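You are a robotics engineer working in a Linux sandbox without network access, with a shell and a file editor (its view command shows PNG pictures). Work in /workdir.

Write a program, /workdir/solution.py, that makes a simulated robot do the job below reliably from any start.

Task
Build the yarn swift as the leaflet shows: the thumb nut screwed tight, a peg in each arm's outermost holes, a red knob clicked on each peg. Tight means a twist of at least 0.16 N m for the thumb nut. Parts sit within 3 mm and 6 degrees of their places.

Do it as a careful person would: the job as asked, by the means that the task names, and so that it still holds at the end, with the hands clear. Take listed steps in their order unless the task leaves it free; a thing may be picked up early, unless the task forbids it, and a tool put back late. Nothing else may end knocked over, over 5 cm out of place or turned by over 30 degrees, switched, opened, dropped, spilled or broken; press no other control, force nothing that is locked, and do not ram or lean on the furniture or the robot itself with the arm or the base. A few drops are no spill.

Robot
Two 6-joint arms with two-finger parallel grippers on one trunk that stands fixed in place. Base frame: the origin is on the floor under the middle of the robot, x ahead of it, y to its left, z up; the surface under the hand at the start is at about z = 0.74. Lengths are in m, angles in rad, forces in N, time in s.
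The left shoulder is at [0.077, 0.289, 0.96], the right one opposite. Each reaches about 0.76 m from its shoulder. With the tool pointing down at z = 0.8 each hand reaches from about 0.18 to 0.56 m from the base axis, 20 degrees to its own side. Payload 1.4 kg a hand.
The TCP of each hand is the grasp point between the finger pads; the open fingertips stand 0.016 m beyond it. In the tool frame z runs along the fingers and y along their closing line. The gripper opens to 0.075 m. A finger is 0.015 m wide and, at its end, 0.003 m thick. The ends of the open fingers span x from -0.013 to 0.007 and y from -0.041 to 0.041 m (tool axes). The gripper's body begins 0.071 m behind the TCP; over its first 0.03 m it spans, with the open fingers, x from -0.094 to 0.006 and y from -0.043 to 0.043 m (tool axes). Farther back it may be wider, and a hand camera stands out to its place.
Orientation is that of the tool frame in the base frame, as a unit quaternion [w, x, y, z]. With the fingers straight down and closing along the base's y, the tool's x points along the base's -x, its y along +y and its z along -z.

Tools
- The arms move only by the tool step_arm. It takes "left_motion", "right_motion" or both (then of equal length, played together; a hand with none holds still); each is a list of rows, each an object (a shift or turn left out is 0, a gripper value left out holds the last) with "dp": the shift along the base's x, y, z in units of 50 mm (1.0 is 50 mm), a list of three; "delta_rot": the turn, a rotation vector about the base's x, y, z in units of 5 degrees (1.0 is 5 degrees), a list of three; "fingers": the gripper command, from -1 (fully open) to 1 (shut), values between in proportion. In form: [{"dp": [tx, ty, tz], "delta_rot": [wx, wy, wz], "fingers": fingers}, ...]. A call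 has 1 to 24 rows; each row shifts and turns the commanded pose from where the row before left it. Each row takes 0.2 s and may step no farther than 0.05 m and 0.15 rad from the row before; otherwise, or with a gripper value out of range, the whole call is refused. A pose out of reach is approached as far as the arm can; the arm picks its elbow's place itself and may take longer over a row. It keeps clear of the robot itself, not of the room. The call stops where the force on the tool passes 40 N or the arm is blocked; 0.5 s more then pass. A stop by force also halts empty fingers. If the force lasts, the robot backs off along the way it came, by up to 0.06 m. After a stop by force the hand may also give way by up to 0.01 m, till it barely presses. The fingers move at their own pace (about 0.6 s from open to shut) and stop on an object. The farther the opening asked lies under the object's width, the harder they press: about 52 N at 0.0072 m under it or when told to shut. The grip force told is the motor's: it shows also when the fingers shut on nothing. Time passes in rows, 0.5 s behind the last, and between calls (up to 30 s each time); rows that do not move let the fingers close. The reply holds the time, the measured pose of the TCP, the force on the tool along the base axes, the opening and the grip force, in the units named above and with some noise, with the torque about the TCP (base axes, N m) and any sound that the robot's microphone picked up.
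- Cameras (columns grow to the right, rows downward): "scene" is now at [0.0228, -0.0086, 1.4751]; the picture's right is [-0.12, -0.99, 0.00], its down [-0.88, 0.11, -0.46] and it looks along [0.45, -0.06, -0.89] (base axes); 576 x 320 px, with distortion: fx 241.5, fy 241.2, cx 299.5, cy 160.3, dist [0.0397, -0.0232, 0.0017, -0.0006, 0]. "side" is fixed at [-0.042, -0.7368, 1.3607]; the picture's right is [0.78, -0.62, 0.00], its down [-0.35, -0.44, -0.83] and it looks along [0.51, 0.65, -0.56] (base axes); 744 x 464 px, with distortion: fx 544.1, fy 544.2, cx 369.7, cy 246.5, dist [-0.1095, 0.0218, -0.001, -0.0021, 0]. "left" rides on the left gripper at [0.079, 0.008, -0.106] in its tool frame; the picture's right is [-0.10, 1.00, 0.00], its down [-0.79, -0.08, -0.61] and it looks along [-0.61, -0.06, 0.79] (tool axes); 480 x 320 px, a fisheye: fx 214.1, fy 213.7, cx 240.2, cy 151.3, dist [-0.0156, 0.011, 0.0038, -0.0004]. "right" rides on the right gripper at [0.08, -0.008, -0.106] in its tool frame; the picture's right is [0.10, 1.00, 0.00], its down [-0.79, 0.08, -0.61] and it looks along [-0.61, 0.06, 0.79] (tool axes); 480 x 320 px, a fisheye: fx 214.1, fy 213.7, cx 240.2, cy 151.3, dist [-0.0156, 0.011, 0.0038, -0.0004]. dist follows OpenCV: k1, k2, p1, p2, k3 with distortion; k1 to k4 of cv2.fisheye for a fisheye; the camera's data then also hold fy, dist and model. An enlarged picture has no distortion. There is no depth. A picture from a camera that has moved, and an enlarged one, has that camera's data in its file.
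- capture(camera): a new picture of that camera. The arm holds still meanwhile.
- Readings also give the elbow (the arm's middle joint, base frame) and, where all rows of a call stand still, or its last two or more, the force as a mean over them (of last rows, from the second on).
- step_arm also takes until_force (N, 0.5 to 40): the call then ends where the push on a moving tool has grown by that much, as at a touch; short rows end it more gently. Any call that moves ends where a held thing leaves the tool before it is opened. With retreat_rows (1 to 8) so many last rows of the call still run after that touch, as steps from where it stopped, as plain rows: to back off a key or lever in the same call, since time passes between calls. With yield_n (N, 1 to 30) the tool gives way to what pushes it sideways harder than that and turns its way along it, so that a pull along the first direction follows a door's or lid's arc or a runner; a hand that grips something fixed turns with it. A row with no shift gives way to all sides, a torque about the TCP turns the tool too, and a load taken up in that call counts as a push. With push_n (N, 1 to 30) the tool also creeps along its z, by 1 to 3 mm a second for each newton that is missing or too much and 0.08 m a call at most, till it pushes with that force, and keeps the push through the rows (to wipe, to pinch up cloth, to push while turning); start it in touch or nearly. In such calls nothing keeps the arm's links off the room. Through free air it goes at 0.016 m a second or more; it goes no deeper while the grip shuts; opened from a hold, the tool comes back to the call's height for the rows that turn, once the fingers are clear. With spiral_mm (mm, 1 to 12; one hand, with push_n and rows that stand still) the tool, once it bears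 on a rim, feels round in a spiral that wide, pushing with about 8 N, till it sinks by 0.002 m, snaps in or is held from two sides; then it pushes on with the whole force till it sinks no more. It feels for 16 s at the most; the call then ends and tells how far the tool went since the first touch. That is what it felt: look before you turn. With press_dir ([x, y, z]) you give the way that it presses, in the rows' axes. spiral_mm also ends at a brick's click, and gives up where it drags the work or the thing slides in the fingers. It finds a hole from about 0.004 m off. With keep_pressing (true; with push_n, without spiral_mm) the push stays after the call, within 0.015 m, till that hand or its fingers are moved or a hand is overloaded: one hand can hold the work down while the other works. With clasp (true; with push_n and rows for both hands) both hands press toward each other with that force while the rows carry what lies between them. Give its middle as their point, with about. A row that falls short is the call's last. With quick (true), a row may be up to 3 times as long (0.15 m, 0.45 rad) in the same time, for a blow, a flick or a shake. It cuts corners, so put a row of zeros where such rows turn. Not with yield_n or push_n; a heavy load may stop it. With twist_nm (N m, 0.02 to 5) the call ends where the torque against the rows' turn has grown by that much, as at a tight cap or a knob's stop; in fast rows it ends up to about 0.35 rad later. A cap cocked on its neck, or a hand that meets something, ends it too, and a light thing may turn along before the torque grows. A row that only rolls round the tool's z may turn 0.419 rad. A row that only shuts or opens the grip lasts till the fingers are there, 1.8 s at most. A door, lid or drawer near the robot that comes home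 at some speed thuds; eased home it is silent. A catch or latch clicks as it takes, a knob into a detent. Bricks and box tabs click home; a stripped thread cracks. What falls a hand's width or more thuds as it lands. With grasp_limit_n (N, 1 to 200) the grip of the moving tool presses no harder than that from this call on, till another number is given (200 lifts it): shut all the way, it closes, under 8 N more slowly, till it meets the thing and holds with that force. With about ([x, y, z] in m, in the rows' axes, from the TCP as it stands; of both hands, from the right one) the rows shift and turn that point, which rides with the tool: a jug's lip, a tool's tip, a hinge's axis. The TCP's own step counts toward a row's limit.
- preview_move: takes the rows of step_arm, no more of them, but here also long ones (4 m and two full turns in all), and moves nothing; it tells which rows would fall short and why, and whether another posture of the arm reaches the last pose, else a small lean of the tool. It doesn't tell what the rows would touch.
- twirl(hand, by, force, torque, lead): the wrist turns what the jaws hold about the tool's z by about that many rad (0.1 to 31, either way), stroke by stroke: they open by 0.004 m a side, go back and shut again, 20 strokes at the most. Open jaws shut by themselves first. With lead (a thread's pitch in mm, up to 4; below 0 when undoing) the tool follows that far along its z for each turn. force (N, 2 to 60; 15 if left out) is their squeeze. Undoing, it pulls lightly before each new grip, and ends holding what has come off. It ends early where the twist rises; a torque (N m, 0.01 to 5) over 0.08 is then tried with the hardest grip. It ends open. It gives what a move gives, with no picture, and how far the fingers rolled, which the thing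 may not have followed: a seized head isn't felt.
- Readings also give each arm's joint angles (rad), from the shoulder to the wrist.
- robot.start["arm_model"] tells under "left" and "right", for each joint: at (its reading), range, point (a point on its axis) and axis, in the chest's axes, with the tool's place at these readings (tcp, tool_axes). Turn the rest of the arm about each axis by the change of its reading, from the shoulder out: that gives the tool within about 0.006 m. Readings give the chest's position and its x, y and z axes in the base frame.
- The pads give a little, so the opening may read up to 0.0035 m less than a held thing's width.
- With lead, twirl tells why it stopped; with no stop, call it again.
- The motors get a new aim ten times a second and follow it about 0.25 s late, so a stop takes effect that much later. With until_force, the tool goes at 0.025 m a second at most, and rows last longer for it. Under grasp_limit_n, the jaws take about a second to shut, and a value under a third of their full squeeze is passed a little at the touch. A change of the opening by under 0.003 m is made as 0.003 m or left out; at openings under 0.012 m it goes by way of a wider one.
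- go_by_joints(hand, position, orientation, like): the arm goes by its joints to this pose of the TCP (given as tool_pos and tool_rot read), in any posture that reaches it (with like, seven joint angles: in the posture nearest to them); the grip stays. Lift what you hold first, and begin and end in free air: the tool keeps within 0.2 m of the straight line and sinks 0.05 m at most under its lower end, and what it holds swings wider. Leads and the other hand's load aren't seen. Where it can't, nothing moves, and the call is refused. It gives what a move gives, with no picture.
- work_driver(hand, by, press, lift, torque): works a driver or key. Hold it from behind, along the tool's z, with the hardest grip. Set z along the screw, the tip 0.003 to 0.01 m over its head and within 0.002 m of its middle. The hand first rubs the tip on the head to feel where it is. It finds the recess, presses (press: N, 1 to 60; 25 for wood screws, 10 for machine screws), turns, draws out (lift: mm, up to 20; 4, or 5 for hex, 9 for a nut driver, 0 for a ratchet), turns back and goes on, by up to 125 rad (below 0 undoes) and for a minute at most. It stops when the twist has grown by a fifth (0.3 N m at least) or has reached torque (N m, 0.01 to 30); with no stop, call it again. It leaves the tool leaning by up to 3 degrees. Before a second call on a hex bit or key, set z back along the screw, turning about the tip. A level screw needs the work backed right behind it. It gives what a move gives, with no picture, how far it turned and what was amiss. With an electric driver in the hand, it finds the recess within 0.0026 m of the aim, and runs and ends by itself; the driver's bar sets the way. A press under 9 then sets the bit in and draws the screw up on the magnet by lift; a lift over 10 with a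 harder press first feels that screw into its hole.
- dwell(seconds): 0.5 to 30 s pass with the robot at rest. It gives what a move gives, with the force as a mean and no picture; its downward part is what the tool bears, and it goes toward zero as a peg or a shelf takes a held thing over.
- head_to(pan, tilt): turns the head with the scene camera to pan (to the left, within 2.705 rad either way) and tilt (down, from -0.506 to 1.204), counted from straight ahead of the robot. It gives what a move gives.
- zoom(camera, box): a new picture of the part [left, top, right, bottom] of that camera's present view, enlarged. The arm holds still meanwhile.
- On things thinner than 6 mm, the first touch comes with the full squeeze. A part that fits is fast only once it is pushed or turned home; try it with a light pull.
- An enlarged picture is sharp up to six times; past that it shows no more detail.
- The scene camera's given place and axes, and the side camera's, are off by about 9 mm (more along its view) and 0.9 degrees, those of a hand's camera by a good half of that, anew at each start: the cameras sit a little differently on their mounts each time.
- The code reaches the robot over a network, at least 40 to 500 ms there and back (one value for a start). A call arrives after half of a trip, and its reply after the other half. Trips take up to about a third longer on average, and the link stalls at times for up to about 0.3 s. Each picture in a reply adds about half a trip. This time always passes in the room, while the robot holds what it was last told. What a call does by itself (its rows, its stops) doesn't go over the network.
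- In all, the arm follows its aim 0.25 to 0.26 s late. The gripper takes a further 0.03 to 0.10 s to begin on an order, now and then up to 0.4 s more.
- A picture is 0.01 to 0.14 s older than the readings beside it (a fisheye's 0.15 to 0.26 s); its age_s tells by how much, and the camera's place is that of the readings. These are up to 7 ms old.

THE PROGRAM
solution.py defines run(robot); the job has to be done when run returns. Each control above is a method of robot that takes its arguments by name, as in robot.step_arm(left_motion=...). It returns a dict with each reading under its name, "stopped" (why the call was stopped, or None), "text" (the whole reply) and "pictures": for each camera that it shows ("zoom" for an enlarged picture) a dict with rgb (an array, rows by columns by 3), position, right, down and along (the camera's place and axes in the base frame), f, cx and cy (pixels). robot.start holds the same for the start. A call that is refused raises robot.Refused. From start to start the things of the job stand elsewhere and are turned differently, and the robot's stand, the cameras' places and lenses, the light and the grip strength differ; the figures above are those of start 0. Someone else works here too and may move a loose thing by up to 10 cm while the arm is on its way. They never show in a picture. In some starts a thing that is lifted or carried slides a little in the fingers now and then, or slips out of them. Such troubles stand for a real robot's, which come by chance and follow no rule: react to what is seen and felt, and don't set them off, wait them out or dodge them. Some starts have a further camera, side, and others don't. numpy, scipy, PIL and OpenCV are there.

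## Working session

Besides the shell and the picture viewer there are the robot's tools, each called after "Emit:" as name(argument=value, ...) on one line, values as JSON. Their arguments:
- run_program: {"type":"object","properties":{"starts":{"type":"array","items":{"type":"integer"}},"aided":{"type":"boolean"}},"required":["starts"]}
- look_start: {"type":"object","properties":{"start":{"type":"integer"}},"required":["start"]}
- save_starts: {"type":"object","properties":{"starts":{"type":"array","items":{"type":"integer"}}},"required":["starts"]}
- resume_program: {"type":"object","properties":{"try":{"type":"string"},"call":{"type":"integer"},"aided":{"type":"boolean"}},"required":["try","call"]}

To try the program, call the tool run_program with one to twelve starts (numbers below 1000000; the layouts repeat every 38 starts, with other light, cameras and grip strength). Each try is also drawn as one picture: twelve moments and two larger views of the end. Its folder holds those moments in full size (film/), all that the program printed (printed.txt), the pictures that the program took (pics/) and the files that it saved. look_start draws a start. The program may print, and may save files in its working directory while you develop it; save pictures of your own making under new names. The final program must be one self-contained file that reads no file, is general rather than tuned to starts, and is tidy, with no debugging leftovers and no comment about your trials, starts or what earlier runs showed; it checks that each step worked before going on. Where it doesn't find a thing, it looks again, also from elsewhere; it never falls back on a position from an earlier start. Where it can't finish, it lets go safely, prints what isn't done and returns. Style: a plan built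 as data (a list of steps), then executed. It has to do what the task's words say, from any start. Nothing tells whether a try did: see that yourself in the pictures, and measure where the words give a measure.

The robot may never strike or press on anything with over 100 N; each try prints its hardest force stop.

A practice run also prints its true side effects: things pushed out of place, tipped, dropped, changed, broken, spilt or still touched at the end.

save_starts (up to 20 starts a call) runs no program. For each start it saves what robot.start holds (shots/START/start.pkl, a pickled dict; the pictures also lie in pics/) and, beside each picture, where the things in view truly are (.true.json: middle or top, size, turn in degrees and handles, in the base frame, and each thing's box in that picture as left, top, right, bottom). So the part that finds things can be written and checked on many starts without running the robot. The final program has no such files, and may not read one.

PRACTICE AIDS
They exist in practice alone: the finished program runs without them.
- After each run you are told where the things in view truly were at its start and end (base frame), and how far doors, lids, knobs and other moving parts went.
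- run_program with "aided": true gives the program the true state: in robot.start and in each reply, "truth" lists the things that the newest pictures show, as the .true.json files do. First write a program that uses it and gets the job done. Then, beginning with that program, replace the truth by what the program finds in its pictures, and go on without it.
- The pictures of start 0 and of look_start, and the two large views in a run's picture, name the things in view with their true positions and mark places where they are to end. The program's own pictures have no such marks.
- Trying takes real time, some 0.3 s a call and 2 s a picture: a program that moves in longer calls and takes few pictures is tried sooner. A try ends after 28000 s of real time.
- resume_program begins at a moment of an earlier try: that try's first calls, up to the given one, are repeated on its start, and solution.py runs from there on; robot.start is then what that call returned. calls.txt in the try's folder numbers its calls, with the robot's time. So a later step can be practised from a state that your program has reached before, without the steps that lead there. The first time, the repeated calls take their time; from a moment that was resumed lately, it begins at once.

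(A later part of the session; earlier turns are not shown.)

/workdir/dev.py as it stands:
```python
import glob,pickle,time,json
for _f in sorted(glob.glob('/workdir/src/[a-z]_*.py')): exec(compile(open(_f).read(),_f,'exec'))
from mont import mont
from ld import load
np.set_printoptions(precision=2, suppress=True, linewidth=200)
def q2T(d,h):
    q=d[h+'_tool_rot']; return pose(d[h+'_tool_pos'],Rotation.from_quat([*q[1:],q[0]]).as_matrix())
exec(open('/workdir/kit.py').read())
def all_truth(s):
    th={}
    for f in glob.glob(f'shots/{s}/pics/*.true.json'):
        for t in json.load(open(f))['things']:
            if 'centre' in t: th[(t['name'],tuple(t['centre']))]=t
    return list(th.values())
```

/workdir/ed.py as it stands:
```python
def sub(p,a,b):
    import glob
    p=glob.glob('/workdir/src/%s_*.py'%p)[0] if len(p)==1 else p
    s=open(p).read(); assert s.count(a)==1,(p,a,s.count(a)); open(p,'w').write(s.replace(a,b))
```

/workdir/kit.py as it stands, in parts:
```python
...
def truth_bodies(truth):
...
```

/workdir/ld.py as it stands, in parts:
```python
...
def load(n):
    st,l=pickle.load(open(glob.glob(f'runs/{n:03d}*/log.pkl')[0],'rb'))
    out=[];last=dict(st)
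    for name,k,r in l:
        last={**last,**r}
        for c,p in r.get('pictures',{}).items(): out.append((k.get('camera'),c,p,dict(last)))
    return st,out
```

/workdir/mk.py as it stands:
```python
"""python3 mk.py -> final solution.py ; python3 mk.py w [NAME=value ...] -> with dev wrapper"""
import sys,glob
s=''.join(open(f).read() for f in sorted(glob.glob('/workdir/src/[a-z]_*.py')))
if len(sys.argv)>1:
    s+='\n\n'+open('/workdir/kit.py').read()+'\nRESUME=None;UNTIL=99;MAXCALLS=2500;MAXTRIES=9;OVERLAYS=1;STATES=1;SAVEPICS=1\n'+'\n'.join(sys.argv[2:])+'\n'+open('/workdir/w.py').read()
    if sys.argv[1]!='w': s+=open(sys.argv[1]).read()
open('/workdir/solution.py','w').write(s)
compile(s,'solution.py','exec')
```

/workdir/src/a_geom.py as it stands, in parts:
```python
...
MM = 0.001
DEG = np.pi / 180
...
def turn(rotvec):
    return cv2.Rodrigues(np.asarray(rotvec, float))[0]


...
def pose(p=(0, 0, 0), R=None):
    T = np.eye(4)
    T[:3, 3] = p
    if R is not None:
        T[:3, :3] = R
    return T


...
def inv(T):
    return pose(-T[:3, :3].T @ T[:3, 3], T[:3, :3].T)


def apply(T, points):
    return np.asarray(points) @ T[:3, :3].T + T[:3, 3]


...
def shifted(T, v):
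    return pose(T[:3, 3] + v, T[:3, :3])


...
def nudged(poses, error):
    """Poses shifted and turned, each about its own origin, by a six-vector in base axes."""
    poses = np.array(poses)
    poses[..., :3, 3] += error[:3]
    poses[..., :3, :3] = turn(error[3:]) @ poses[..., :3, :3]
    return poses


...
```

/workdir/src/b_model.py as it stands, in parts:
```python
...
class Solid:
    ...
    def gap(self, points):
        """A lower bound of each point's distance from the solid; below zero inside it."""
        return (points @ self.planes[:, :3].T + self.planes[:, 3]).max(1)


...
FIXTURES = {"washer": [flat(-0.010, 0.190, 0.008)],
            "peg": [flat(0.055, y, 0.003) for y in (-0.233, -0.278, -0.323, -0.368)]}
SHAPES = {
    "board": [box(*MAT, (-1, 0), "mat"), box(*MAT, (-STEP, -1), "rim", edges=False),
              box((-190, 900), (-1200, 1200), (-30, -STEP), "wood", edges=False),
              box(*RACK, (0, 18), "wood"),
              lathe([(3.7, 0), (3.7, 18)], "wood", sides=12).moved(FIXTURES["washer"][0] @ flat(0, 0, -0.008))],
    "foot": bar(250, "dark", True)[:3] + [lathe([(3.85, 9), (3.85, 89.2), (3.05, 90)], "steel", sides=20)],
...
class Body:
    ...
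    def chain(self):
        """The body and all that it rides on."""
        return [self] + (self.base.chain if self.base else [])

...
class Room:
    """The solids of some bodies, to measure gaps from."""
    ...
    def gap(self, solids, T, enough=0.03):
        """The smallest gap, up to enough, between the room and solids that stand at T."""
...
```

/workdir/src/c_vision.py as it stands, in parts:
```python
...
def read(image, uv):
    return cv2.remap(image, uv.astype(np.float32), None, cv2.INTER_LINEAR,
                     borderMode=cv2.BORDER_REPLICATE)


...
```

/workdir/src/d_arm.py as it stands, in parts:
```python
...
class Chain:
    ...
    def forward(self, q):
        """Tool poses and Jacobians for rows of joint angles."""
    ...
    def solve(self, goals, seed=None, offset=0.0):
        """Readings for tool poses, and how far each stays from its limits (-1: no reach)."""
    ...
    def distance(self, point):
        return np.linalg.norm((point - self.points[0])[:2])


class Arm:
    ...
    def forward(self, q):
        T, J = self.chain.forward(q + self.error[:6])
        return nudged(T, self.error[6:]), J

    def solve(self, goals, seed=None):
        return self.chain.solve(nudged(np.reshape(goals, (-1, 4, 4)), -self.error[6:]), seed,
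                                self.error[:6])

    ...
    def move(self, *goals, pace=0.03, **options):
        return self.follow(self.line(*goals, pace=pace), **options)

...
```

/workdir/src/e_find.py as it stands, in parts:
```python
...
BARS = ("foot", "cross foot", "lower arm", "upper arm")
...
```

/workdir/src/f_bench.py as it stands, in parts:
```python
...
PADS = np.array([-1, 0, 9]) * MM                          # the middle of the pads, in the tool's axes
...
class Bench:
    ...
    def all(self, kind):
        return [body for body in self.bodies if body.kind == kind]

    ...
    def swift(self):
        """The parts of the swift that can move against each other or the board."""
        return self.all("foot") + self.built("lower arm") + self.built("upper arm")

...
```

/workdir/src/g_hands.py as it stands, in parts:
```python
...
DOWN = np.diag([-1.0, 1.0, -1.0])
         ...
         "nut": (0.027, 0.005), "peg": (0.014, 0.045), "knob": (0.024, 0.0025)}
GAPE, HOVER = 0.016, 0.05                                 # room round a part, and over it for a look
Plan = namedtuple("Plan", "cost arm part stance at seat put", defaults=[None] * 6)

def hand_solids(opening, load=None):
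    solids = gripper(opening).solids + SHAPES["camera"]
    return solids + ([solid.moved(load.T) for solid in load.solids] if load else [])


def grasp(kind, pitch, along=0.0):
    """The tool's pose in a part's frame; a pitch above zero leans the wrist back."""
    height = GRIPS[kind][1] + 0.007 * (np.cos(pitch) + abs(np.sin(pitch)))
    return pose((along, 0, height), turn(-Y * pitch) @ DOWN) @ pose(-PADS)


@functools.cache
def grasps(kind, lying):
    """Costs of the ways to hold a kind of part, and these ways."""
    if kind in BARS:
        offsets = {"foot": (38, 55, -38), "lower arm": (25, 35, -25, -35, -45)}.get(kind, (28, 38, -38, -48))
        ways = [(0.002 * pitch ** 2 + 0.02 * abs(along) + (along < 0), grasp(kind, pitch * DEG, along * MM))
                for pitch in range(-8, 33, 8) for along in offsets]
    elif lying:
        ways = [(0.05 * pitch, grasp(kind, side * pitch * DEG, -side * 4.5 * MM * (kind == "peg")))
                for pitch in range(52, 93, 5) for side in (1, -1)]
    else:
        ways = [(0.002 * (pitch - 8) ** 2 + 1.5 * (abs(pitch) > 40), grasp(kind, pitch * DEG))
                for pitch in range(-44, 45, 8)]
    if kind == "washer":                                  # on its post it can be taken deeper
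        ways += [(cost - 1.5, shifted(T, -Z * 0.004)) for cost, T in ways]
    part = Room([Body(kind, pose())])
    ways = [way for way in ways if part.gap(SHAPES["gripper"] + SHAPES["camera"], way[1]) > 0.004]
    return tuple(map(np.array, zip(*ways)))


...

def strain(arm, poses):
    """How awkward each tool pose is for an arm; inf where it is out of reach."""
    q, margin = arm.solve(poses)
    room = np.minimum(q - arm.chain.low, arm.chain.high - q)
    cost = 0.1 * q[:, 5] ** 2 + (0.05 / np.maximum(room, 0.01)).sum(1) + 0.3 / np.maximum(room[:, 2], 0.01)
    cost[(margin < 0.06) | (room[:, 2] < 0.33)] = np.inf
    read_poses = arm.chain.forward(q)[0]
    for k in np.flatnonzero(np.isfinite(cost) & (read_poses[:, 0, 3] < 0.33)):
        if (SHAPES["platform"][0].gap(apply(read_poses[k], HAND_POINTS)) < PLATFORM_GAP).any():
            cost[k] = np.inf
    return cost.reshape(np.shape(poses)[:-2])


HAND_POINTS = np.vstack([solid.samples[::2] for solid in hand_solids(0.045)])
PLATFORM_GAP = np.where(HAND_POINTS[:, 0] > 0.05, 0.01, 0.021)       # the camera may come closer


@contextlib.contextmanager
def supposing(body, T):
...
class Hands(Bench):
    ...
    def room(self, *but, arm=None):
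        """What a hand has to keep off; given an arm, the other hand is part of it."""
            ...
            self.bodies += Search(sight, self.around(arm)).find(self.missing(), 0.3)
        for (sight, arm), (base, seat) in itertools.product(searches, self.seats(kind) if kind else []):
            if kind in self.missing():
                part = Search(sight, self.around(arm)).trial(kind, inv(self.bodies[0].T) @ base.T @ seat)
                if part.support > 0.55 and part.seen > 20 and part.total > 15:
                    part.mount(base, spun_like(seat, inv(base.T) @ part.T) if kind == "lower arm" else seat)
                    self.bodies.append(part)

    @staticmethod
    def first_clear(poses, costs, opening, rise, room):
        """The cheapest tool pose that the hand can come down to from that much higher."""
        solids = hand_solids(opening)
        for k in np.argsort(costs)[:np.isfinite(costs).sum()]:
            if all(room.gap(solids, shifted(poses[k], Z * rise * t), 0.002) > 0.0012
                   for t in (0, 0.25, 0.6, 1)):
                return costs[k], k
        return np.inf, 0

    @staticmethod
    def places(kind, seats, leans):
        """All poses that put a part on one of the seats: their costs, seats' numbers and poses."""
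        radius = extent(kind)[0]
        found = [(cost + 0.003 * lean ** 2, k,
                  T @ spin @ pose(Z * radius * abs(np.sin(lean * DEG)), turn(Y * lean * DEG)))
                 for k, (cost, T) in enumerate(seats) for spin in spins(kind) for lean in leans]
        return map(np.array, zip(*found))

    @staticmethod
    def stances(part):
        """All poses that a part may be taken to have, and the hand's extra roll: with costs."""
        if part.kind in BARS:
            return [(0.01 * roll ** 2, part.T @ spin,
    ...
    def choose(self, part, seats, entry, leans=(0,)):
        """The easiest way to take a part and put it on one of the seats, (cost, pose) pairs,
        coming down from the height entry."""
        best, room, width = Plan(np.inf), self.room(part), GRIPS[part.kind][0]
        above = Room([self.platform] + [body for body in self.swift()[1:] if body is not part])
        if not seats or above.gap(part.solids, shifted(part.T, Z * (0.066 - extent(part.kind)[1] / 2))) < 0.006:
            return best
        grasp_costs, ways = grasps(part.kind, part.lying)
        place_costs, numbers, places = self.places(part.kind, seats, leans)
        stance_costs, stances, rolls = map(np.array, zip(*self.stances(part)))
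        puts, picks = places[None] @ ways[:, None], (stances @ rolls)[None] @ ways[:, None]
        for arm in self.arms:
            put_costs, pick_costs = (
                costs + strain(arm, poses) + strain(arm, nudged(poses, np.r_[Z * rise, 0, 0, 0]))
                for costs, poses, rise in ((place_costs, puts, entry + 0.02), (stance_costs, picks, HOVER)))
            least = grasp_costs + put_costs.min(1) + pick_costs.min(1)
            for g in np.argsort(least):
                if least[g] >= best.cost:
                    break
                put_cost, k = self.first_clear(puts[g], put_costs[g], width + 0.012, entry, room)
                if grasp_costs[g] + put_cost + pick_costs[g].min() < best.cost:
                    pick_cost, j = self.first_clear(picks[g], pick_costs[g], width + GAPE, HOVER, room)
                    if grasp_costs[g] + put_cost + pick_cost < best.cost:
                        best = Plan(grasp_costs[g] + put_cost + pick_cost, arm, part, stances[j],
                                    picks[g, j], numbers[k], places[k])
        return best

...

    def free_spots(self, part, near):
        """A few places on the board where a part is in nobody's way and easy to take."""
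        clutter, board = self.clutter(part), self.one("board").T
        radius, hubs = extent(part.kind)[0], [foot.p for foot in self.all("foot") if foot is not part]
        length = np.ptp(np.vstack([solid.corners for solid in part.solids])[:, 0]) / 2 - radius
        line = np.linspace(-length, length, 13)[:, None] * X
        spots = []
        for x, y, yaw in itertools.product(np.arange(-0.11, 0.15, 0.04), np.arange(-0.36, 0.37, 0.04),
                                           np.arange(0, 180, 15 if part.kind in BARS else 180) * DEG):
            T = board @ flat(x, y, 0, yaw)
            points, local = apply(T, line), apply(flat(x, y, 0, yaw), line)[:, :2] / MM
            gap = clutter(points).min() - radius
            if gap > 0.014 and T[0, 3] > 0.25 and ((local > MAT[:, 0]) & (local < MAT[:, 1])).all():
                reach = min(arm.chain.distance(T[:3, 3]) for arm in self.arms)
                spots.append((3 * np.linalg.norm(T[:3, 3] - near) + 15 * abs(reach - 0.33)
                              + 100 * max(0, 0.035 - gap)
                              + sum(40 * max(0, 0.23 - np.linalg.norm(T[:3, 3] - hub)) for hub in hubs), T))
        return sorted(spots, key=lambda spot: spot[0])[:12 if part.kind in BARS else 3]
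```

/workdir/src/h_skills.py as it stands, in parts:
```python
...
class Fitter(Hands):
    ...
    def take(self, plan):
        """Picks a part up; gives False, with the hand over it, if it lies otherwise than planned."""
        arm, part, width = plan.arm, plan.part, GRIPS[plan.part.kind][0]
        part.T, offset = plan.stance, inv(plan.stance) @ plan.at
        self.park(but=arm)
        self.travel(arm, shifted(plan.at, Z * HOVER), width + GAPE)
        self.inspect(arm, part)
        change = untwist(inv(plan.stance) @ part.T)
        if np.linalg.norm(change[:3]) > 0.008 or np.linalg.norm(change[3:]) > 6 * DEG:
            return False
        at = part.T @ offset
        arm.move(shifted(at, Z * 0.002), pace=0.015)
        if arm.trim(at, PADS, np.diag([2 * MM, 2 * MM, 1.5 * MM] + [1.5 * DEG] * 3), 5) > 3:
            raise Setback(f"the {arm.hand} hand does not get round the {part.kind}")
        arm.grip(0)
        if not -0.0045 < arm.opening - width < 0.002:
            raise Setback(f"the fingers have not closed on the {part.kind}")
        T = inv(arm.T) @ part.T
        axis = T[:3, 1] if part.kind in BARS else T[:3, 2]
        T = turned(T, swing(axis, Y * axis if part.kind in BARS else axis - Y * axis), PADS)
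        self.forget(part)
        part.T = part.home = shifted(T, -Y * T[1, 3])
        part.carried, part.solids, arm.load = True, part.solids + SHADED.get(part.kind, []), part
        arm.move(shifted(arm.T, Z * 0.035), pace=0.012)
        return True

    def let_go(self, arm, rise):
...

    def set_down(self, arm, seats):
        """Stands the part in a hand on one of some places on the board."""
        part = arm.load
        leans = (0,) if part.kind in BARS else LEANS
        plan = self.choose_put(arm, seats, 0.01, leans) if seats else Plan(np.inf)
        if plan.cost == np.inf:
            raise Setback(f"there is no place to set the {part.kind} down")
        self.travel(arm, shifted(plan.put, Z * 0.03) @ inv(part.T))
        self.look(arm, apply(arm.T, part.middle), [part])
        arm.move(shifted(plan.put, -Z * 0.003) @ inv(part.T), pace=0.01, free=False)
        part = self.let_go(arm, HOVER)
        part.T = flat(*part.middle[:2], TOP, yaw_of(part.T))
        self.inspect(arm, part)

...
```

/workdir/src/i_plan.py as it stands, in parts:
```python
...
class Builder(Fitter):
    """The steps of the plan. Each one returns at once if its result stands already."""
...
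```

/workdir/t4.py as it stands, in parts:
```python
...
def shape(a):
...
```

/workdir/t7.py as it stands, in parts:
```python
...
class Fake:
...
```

```bash
cd /workdir && cat > t16.py <<'E'
import sys; S=19; sys.argv=sys.argv[:1]
exec(open('t7.py').read())
b=Builder(Fake(S)); b.bodies=truth_bodies(all_truth(S))
part=[x for x in b.bodies if x.askew][0]; room=b.room(part); arm=b.arms[1]; print(part.middle*1000, arm.chain.low,arm.chain.high,arm.chain.points[0]); res=[]
cam=HAND_POINTS[:,0]>.05
for yaw in range(-180,180,15):
    for roll in range(-40,41,10):
        Ts=np.array([pose(part.middle+Z*.003,turn(Z*yaw*DEG)@turn(X*roll*DEG)@turn(-Y*pitch*DEG)@DOWN)@pose(-PADS) for pitch in range(-44,45,4)])
        q,m=arm.solve(Ts)
        for T,qq,mm,pitch in zip(Ts,q,m,range(-44,45,4)):
            if mm>0:
                g=SHAPES['platform'][0].gap(apply(T,HAND_POINTS))
                if g[~cam].min()>.012 and g[cam].min()>0: res.append((g[~cam].min(),g[cam].min(),mm,yaw,roll,pitch,qq,room.gap(hand_solids(.04),T,.01)))
for r in sorted(res,key=lambda r:-min(r[0]-.021,r[1]-.01,(r[2]-.06)/10,r[7]))[:25]: print('body %.0f cam %.0f margin %.2f yaw %d roll %d pitch %d'%(r[0]*1000,r[1]*1000,*r[2:6]),r[6],'gap %.0f'%(r[7]*1000))
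E
python3 t16.py
```

```text
[ 174. -404.  754.] [-2.58 -0.2   0.34 -1.54  0.03 -2.06] [3.02 2.06 3.05 1.54 3.11 2.06] [ 0.06 -0.3   0.92]
body 25 cam 18 margin 0.76 yaw 0 roll 0 pitch -32 [-0.4   0.66  2.23  0.78  1.78 -0.35] gap 3
body 27 cam 26 margin 0.70 yaw 0 roll 0 pitch -36 [-0.39  0.73  2.17  0.84  1.8  -0.32] gap 2
body 28 cam 33 margin 0.63 yaw 0 roll 0 pitch -40 [-0.38  0.79  2.11  0.9   1.81 -0.3 ] gap 1
body 21 cam 21 margin 0.77 yaw 15 roll 0 pitch -36 [-0.27  0.69  2.25  0.76  1.87 -0.44] gap 1
body 21 cam 19 margin 0.64 yaw -15 roll 0 pitch -36 [-0.51  0.75  2.11  0.89  1.72 -0.21] gap 1
body 22 cam 27 margin 0.57 yaw -15 roll 0 pitch -40 [-0.51  0.82  2.04  0.96  1.73 -0.19] gap 0
body 22 cam 18 margin 0.78 yaw 0 roll -10 pitch -32 [-0.33  0.64  2.27  0.73  1.88 -0.19] gap -0
body 22 cam 18 margin 0.69 yaw 0 roll 10 pitch -32 [-0.48  0.7   2.17  0.85  1.68 -0.49] gap -0
body 26 cam 16 margin 0.59 yaw -15 roll 10 pitch -36 [-0.58  0.78  2.07  0.94  1.62 -0.36] gap -0
body 22 cam 10 margin 0.72 yaw 0 roll -10 pitch -28 [-0.33  0.58  2.34  0.66  1.87 -0.22] gap 0
body 23 cam 10 margin 0.77 yaw 0 roll 0 pitch -28 [-0.42  0.59  2.29  0.71  1.76 -0.37] gap 2
body 22 cam 10 margin 0.74 yaw 0 roll 10 pitch -28 [-0.5   0.63  2.22  0.79  1.66 -0.52] gap 0
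body 21 cam 19 margin 0.54 yaw -30 roll 0 pitch -40 [-0.64  0.84  2.01  0.99  1.64 -0.09] gap -0
body 20 cam 11 margin 0.71 yaw -15 roll 0 pitch -32 [-0.52  0.69  2.17  0.83  1.71 -0.22] gap 1
body 24 cam 9 margin 0.66 yaw -15 roll 10 pitch -32 [-0.6   0.72  2.13  0.88  1.61 -0.38] gap 1
body 23 cam 26 margin 0.74 yaw 0 roll -10 pitch -36 [-0.32  0.71  2.21  0.79  1.9  -0.17] gap -1
body 23 cam 25 margin 0.63 yaw 0 roll 10 pitch -36 [-0.46  0.76  2.11  0.91  1.71 -0.47] gap -1
body 20 cam 14 margin 0.52 yaw -30 roll 10 pitch -40 [-0.7   0.85  1.99  1.02  1.55 -0.24] gap -0
body 22 cam 16 margin 0.75 yaw 15 roll -10 pitch -36 [-0.2   0.67  2.3   0.7   1.97 -0.3 ] gap -1
body 19 cam 13 margin 0.75 yaw 15 roll 0 pitch -32 [-0.29  0.62  2.31  0.7   1.85 -0.48] gap 1
body 22 cam 8 margin 0.58 yaw -15 roll 20 pitch -32 [-0.67  0.77  2.07  0.95  1.51 -0.53] gap -2
body 21 cam 18 margin 0.74 yaw 15 roll 10 pitch -32 [-0.36  0.67  2.23  0.79  1.76 -0.62] gap -2
body 19 cam 12 margin 0.61 yaw -30 roll 0 pitch -36 [-0.64  0.77  2.07  0.93  1.64 -0.09] gap -0
body 20 cam 8 margin 0.77 yaw -15 roll 0 pitch -28 [-0.53  0.62  2.23  0.76  1.7  -0.24] gap 2
body 20 cam 24 margin 0.67 yaw -15 roll -10 pitch -36 [-0.44  0.75  2.13  0.87  1.82 -0.05] gap -2
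```

```bash
cd /workdir && cat > tmp/e3.py <<'E'
from ed import sub
s=open('src/g_hands.py').read()
a=s.index('    elif lying:'); z=s.index('    if kind == "washer":')
s=s[:a]+'''    else:
        ways = [(0.002 * (pitch - 8) ** 2 + 1.5 * (abs(pitch) > 40), grasp(kind, pitch * DEG))
                for pitch in range(-44, 45, 8)]
        ways += [(0.08 * pitch + 0.2 * back, grasp(kind, side * pitch * DEG, -side * back * MM))
                 for pitch in range(52, 93, 5) for side in (1, -1) if askew
                 for back in ((4.5,) if kind == "peg" else (0, 3.5))]
'''+s[z:]
s=s.replace('def grasps(kind, lying):','def grasps(kind, askew):')
a=s.index('    @staticmethod\n    def first_clear'); z=s.index('    @staticmethod\n    def places')
s=s[:a]+'''    @staticmethod
    def first_clear(poses, starts, costs, opening, room):
        """The cheapest of some tool poses that the hand can come to from its start."""
        solids = hand_solids(opening)
        for k in np.argsort(costs)[:np.isfinite(costs).sum()]:
            way = (starts[k] - poses[k])[:3, 3]
            if all(room.gap(solids, shifted(poses[k], way * t), 0.002) > 0.0012 for t in (0, 0.25, 0.6, 1)):
                return costs[k], k
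        return np.inf, 0

    def best_put(self, arm, puts, costs, opening, entry, room):
        """The easiest of some tool poses to come down to from the height entry."""
        starts = nudged(puts, np.r_[Z * (entry + 0.02), 0, 0, 0])
        return self.first_clear(puts, starts, costs + strain(arm, np.array([puts, starts])).sum(0), opening, room)

'''+s[z:]
a=s.index('        grasp_costs, ways = grasps('); z=s.index('    def free_spots')
s=s[:a]+'''        grasp_costs, ways = grasps(part.kind, part.askew)
        place_costs, numbers, places = self.places(part.kind, seats, leans)
        stance_costs, stances, rolls = map(np.array, zip(*self.stances(part)))
        picks = (stances @ rolls)[None] @ ways[:, None]
        for arm in self.arms:
            pick_costs = grasp_costs[:, None] + stance_costs + strain(arm, np.array([picks, picks @ HOVER])).sum(0)
            for g in np.argsort(pick_costs.min(1)):
                if pick_costs[g].min() + place_costs.min() + 0.7 >= best.cost:
                    break
                put_cost, k = self.best_put(arm, places @ ways[g], place_costs, width + 0.012, entry, room)
                if put_cost + pick_costs[g].min() < best.cost:
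                    pick_cost, j = self.first_clear(picks[g], picks[g] @ HOVER, pick_costs[g], width + GAPE, room)
                    if put_cost + pick_cost < best.cost:
                        best = Plan(put_cost + pick_cost, arm, part, stances[j], picks[g, j], numbers[k], places[k])
        return best

    def choose_put(self, arm, seats, entry, leans=(0,)):
        """The easiest pose on one of the seats for the part that a hand holds."""
        costs, numbers, places = self.places(arm.load.kind, seats, leans)
        cost, k = self.best_put(arm, places @ inv(arm.load.T), costs, arm.opening + 0.012, entry, self.room())
        return Plan(cost, arm, arm.load, seat=numbers[k], put=places[k])

'''+s[z:]
s=s.replace('''GAPE, HOVER = 0.016, 0.05                                 # room round a part, and over it for a look
''','''GAPE = 0.016                                              # room round a part between the open fingers
HOVER = pose(-Z * 0.05)                                   # from a grasp back to where the hand looks at it
''')
a=s.index('def strain(arm, poses):'); z=s.index('HAND_POINTS = ')
s=s[:a]+'''def strain(arm, poses):
    """How awkward each tool pose is for an arm; inf where it is out of reach."""
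    costs = np.full(poses.shape[:-2], np.inf)
    likely = (poses[..., 2, 2] < -0.4) & (arm.chain.distance(poses[..., :3, 3]) < 0.75)
    if likely.any():
        q, margin = arm.solve(poses[likely])
        room = np.maximum(np.minimum(q - arm.chain.low, arm.chain.high - q), 0.01)
        cost = 0.1 * q[:, 5] ** 2 + (0.05 / room).sum(1) + 0.3 / room[:, 2]
        cost[(margin < 0.06) | (room[:, 2] < 0.33)] = np.inf
        read_poses = arm.chain.forward(q)[0]
        for k in np.flatnonzero(np.isfinite(cost) & (read_poses[:, 0, 3] < 0.33)):
            if (SHAPES["platform"][0].gap(apply(read_poses[k], HAND_POINTS)) < PLATFORM_GAP).any():
                cost[k] = np.inf
        costs[likely] = cost
    return costs


'''+s[z:]
open('src/g_hands.py','w').write(s)
sub('d','return np.linalg.norm((point - self.points[0])[:2])','return np.linalg.norm((point - self.points[0])[..., :2], axis=-1)')
sub('h','shifted(plan.at, Z * HOVER)','plan.at @ HOVER')
sub('h','''        arm.move(shifted(arm.T, Z * 0.035), pace=0.012)
''','''        arm.move(shifted(arm.T, 0.035 * (-arm.T[:3, 2] if abs(T[2, 2]) < 0.65 else Z)), pace=0.012)
''')
sub('h','part = self.let_go(arm, HOVER)','part = self.let_go(arm, 0.05)')
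E
python3 tmp/e3.py && python3 mk.py && cat > dry.sh <<'E'
#!/bin/bash
# dry.sh S... : planner dry run on two cores
cd /workdir; A=(); B=(); i=0; for s in "$@"; do if (( i++ % 2 )); then B+=($s); else A+=($s); fi; done
(OMP_NUM_THREADS=1 python3 t7.py ${A[@]} > tmp/a.txt 2>&1 & OMP_NUM_THREADS=1 python3 t7.py ${B[@]} > tmp/b.txt 2>&1; wait)
cat tmp/a.txt tmp/b.txt | sed -e 's/ along 0 roll 0//g; s/ along 0 roll -0//g; s/pitch /p/g; s/along /a/g; s/roll /r/g; s/ r0\]/]/g' | cut -c1-900
E
chmod +x dry.sh; ./dry.sh 6 19 0 11
```

```text
6 [0.43 0.02 0.75] []
   foot[c10.3 l p16 a55] -> [-28.  28.] -29 knob[c2.5 r p4] -> [  69. -149.] 33 cross foot[c3.6 l p8 a28] yaw 15 spacer[c4.0 l p-12] -> [ 86. 151.] 0 spacer[c2.3 l p12] washer[c0.5 l p12] lower arm[c9.4 l p8 a25 r4] yaw -44 upper arm[c5.1 r p24 a27 r-5] yaw 45 nut[c15.8 l p87 a-3] -> [102.  81.] 43 nut[c2.3 l p12] stroke l 225 p0 TURN -29 peg[c2.0 r p12] peg[c2.2 r p20] peg[c4.2 r p36] TURN 90 peg[c2.2 r p12] knob[c2.1 r p12] knob[c2.5 r p12] knob[c5.3 r p36] TURN 90 knob[c3.2 r p12] 17s
0 [ 0.48 -0.08  0.75] []
   foot[c13.4 r p8 a37 r5] -> [-42.  -0.] 75 cross foot[c5.6 l p16 a-38 r5] yaw 120 spacer[c2.6 l p4] -> [ 54. 160.] -14 spacer[c3.3 r p28] washer[c1.4 l p28] lower arm[c13.9 l p33 a24 r13] yaw 135 upper arm[c6.1 r p16 a27 r-10] yaw -135 nut[c2.4 r p20] stroke r 225 p0 TURN -15 peg[c2.3 r p12] peg[c2.5 r p12] peg[c3.0 r p28] peg[c3.9 r p36] knob[c2.2 r p4] knob[c2.6 r p4] knob[c4.3 r p28] -> [-141.   96.] 45 knob[c4.0 r p28] TURN 45 knob[c2.8 r p4] -> [ -92. -174.] -44 TURN -45 knob[c5.0 r p36] TURN 89 15s
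19 [ 0.34 -0.08  0.75] []
   foot[c8.8 r p0 a37] -> [28. 28.] 29 nut[c5.1 l p-20] -> [147. 164.] -61 cross foot[c3.8 l p8 a27] yaw 74 spacer[c4.7 l p-20] washer[c0.7 r p12] lower arm[c7.7 l p8 a-25] yaw 135 TURN 29 upper arm[c3.3 r p8 a28] yaw -105 nut[c2.6 l p12] stroke r 239 p0 peg[c2.1 r p12] peg[c2.3 r p12] peg[c2.6 r p-4] peg[c3.9 r p28] knob[c2.1 r p12] knob[c2.9 r p-4] knob[c4.3 r p-12] FAIL no hand can take the knob [(array([-156., -324.,   -4.]), 28)] 12s
11 [ 0.39 -0.08  0.75] []
   knob[c8.0 r p-52] -> [ 125. -318.] 75 cross foot[c4.7 l p0 a27] yaw 45 spacer[c7.0 l p-36] -> [122. 150.] -90 spacer[c2.9 l p20] washer[c0.9 r p20] lower arm[c8.1 l p24 a24] yaw -45 TURN -29 upper arm[c3.6 r p8 a28] yaw 15 nut[c2.7 r p20] stroke r 239 p0 TURN 29 peg[c2.0 r p12] peg[c2.4 r p20] peg[c2.5 r p4] peg[c3.4 r p28] knob[c2.0 r p12] knob[c2.6 r p4] knob[c3.5 r p28] TURN 45 knob[c2.8 r p4] -> [ -74. -215.] 66 TURN 44 knob[c2.9 r p20] TURN -90 14s
```

```bash
cd /workdir && cat > tmp/e4.py <<'E'
from ed import sub
sub('g','above = Room([self.platform] + [body for body in self.swift()[1:] if body is not part])','above = Room(self.bodies[:1] + [body for body in self.swift()[1:] if body is not part])')
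sub('h','(-arm.T[:3, 2] if abs(T[2, 2]) < 0.65 else Z)','(Z if part.kind in (*BARS, *FIXTURES) else -arm.T[:3, 2])')
E
python3 tmp/e4.py && ./dry.sh 19 14
```

```text
19 [ 0.34 -0.08  0.75] []
   foot[c8.8 r p0 a37] -> [28. 28.] 29 nut[c5.1 l p-20] -> [147. 164.] -61 cross foot[c3.8 l p8 a27] yaw 74 spacer[c4.7 l p-20] washer[c0.7 r p12] lower arm[c7.7 l p8 a-25] yaw 135 TURN 29 upper arm[c3.3 r p8 a28] yaw -105 nut[c2.6 l p12] stroke r 239 p0 peg[c2.1 r p12] peg[c2.3 r p12] peg[c2.6 r p-4] peg[c3.9 r p28] knob[c2.1 r p12] knob[c2.9 r p-4] knob[c4.3 r p-12] knob[c8.6 r p-57] -> [126. -36.] 75 knob[c4.7 r p28] 14s
14 [ 0.43 -0.08  0.75] []
   foot[c10.0 r p0 a37] -> [-42.  -0.] -29 cross foot[c4.9 l p-8 a28] yaw -165 spacer[c4.2 l p-20] -> [87. -2.] 29 spacer[c2.8 l p20] washer[c1.0 l p20] lower arm[c9.4 l p24 a24 r4] yaw 135 upper arm[c4.1 r p8 a28 r-5] yaw -135 nut[c2.8 l p20] stroke r 239 p0 TURN -29 peg[c2.2 r p12] peg[c2.3 r p12] peg[c2.8 r p20] peg[c3.0 r p28] knob[c2.1 r p4] knob[c2.5 r p4] TURN 45 knob[c2.8 r p4] -> [ 75. -91.] -88 TURN -44 knob[c3.6 r p28] knob[c6.0 r p-12 a0 r-14] -> [83.  7.] -14 knob[c3.9 r p28] 23s
```

```bash
cd /workdir && python3 mk.py w MAXTRIES=3 MAXCALLS=1000 && df -h /workdir | tail -1 && du -sh runs
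```

```text
/dev/vda        252G  4.1G   78G   5% /
2.6G	runs
```

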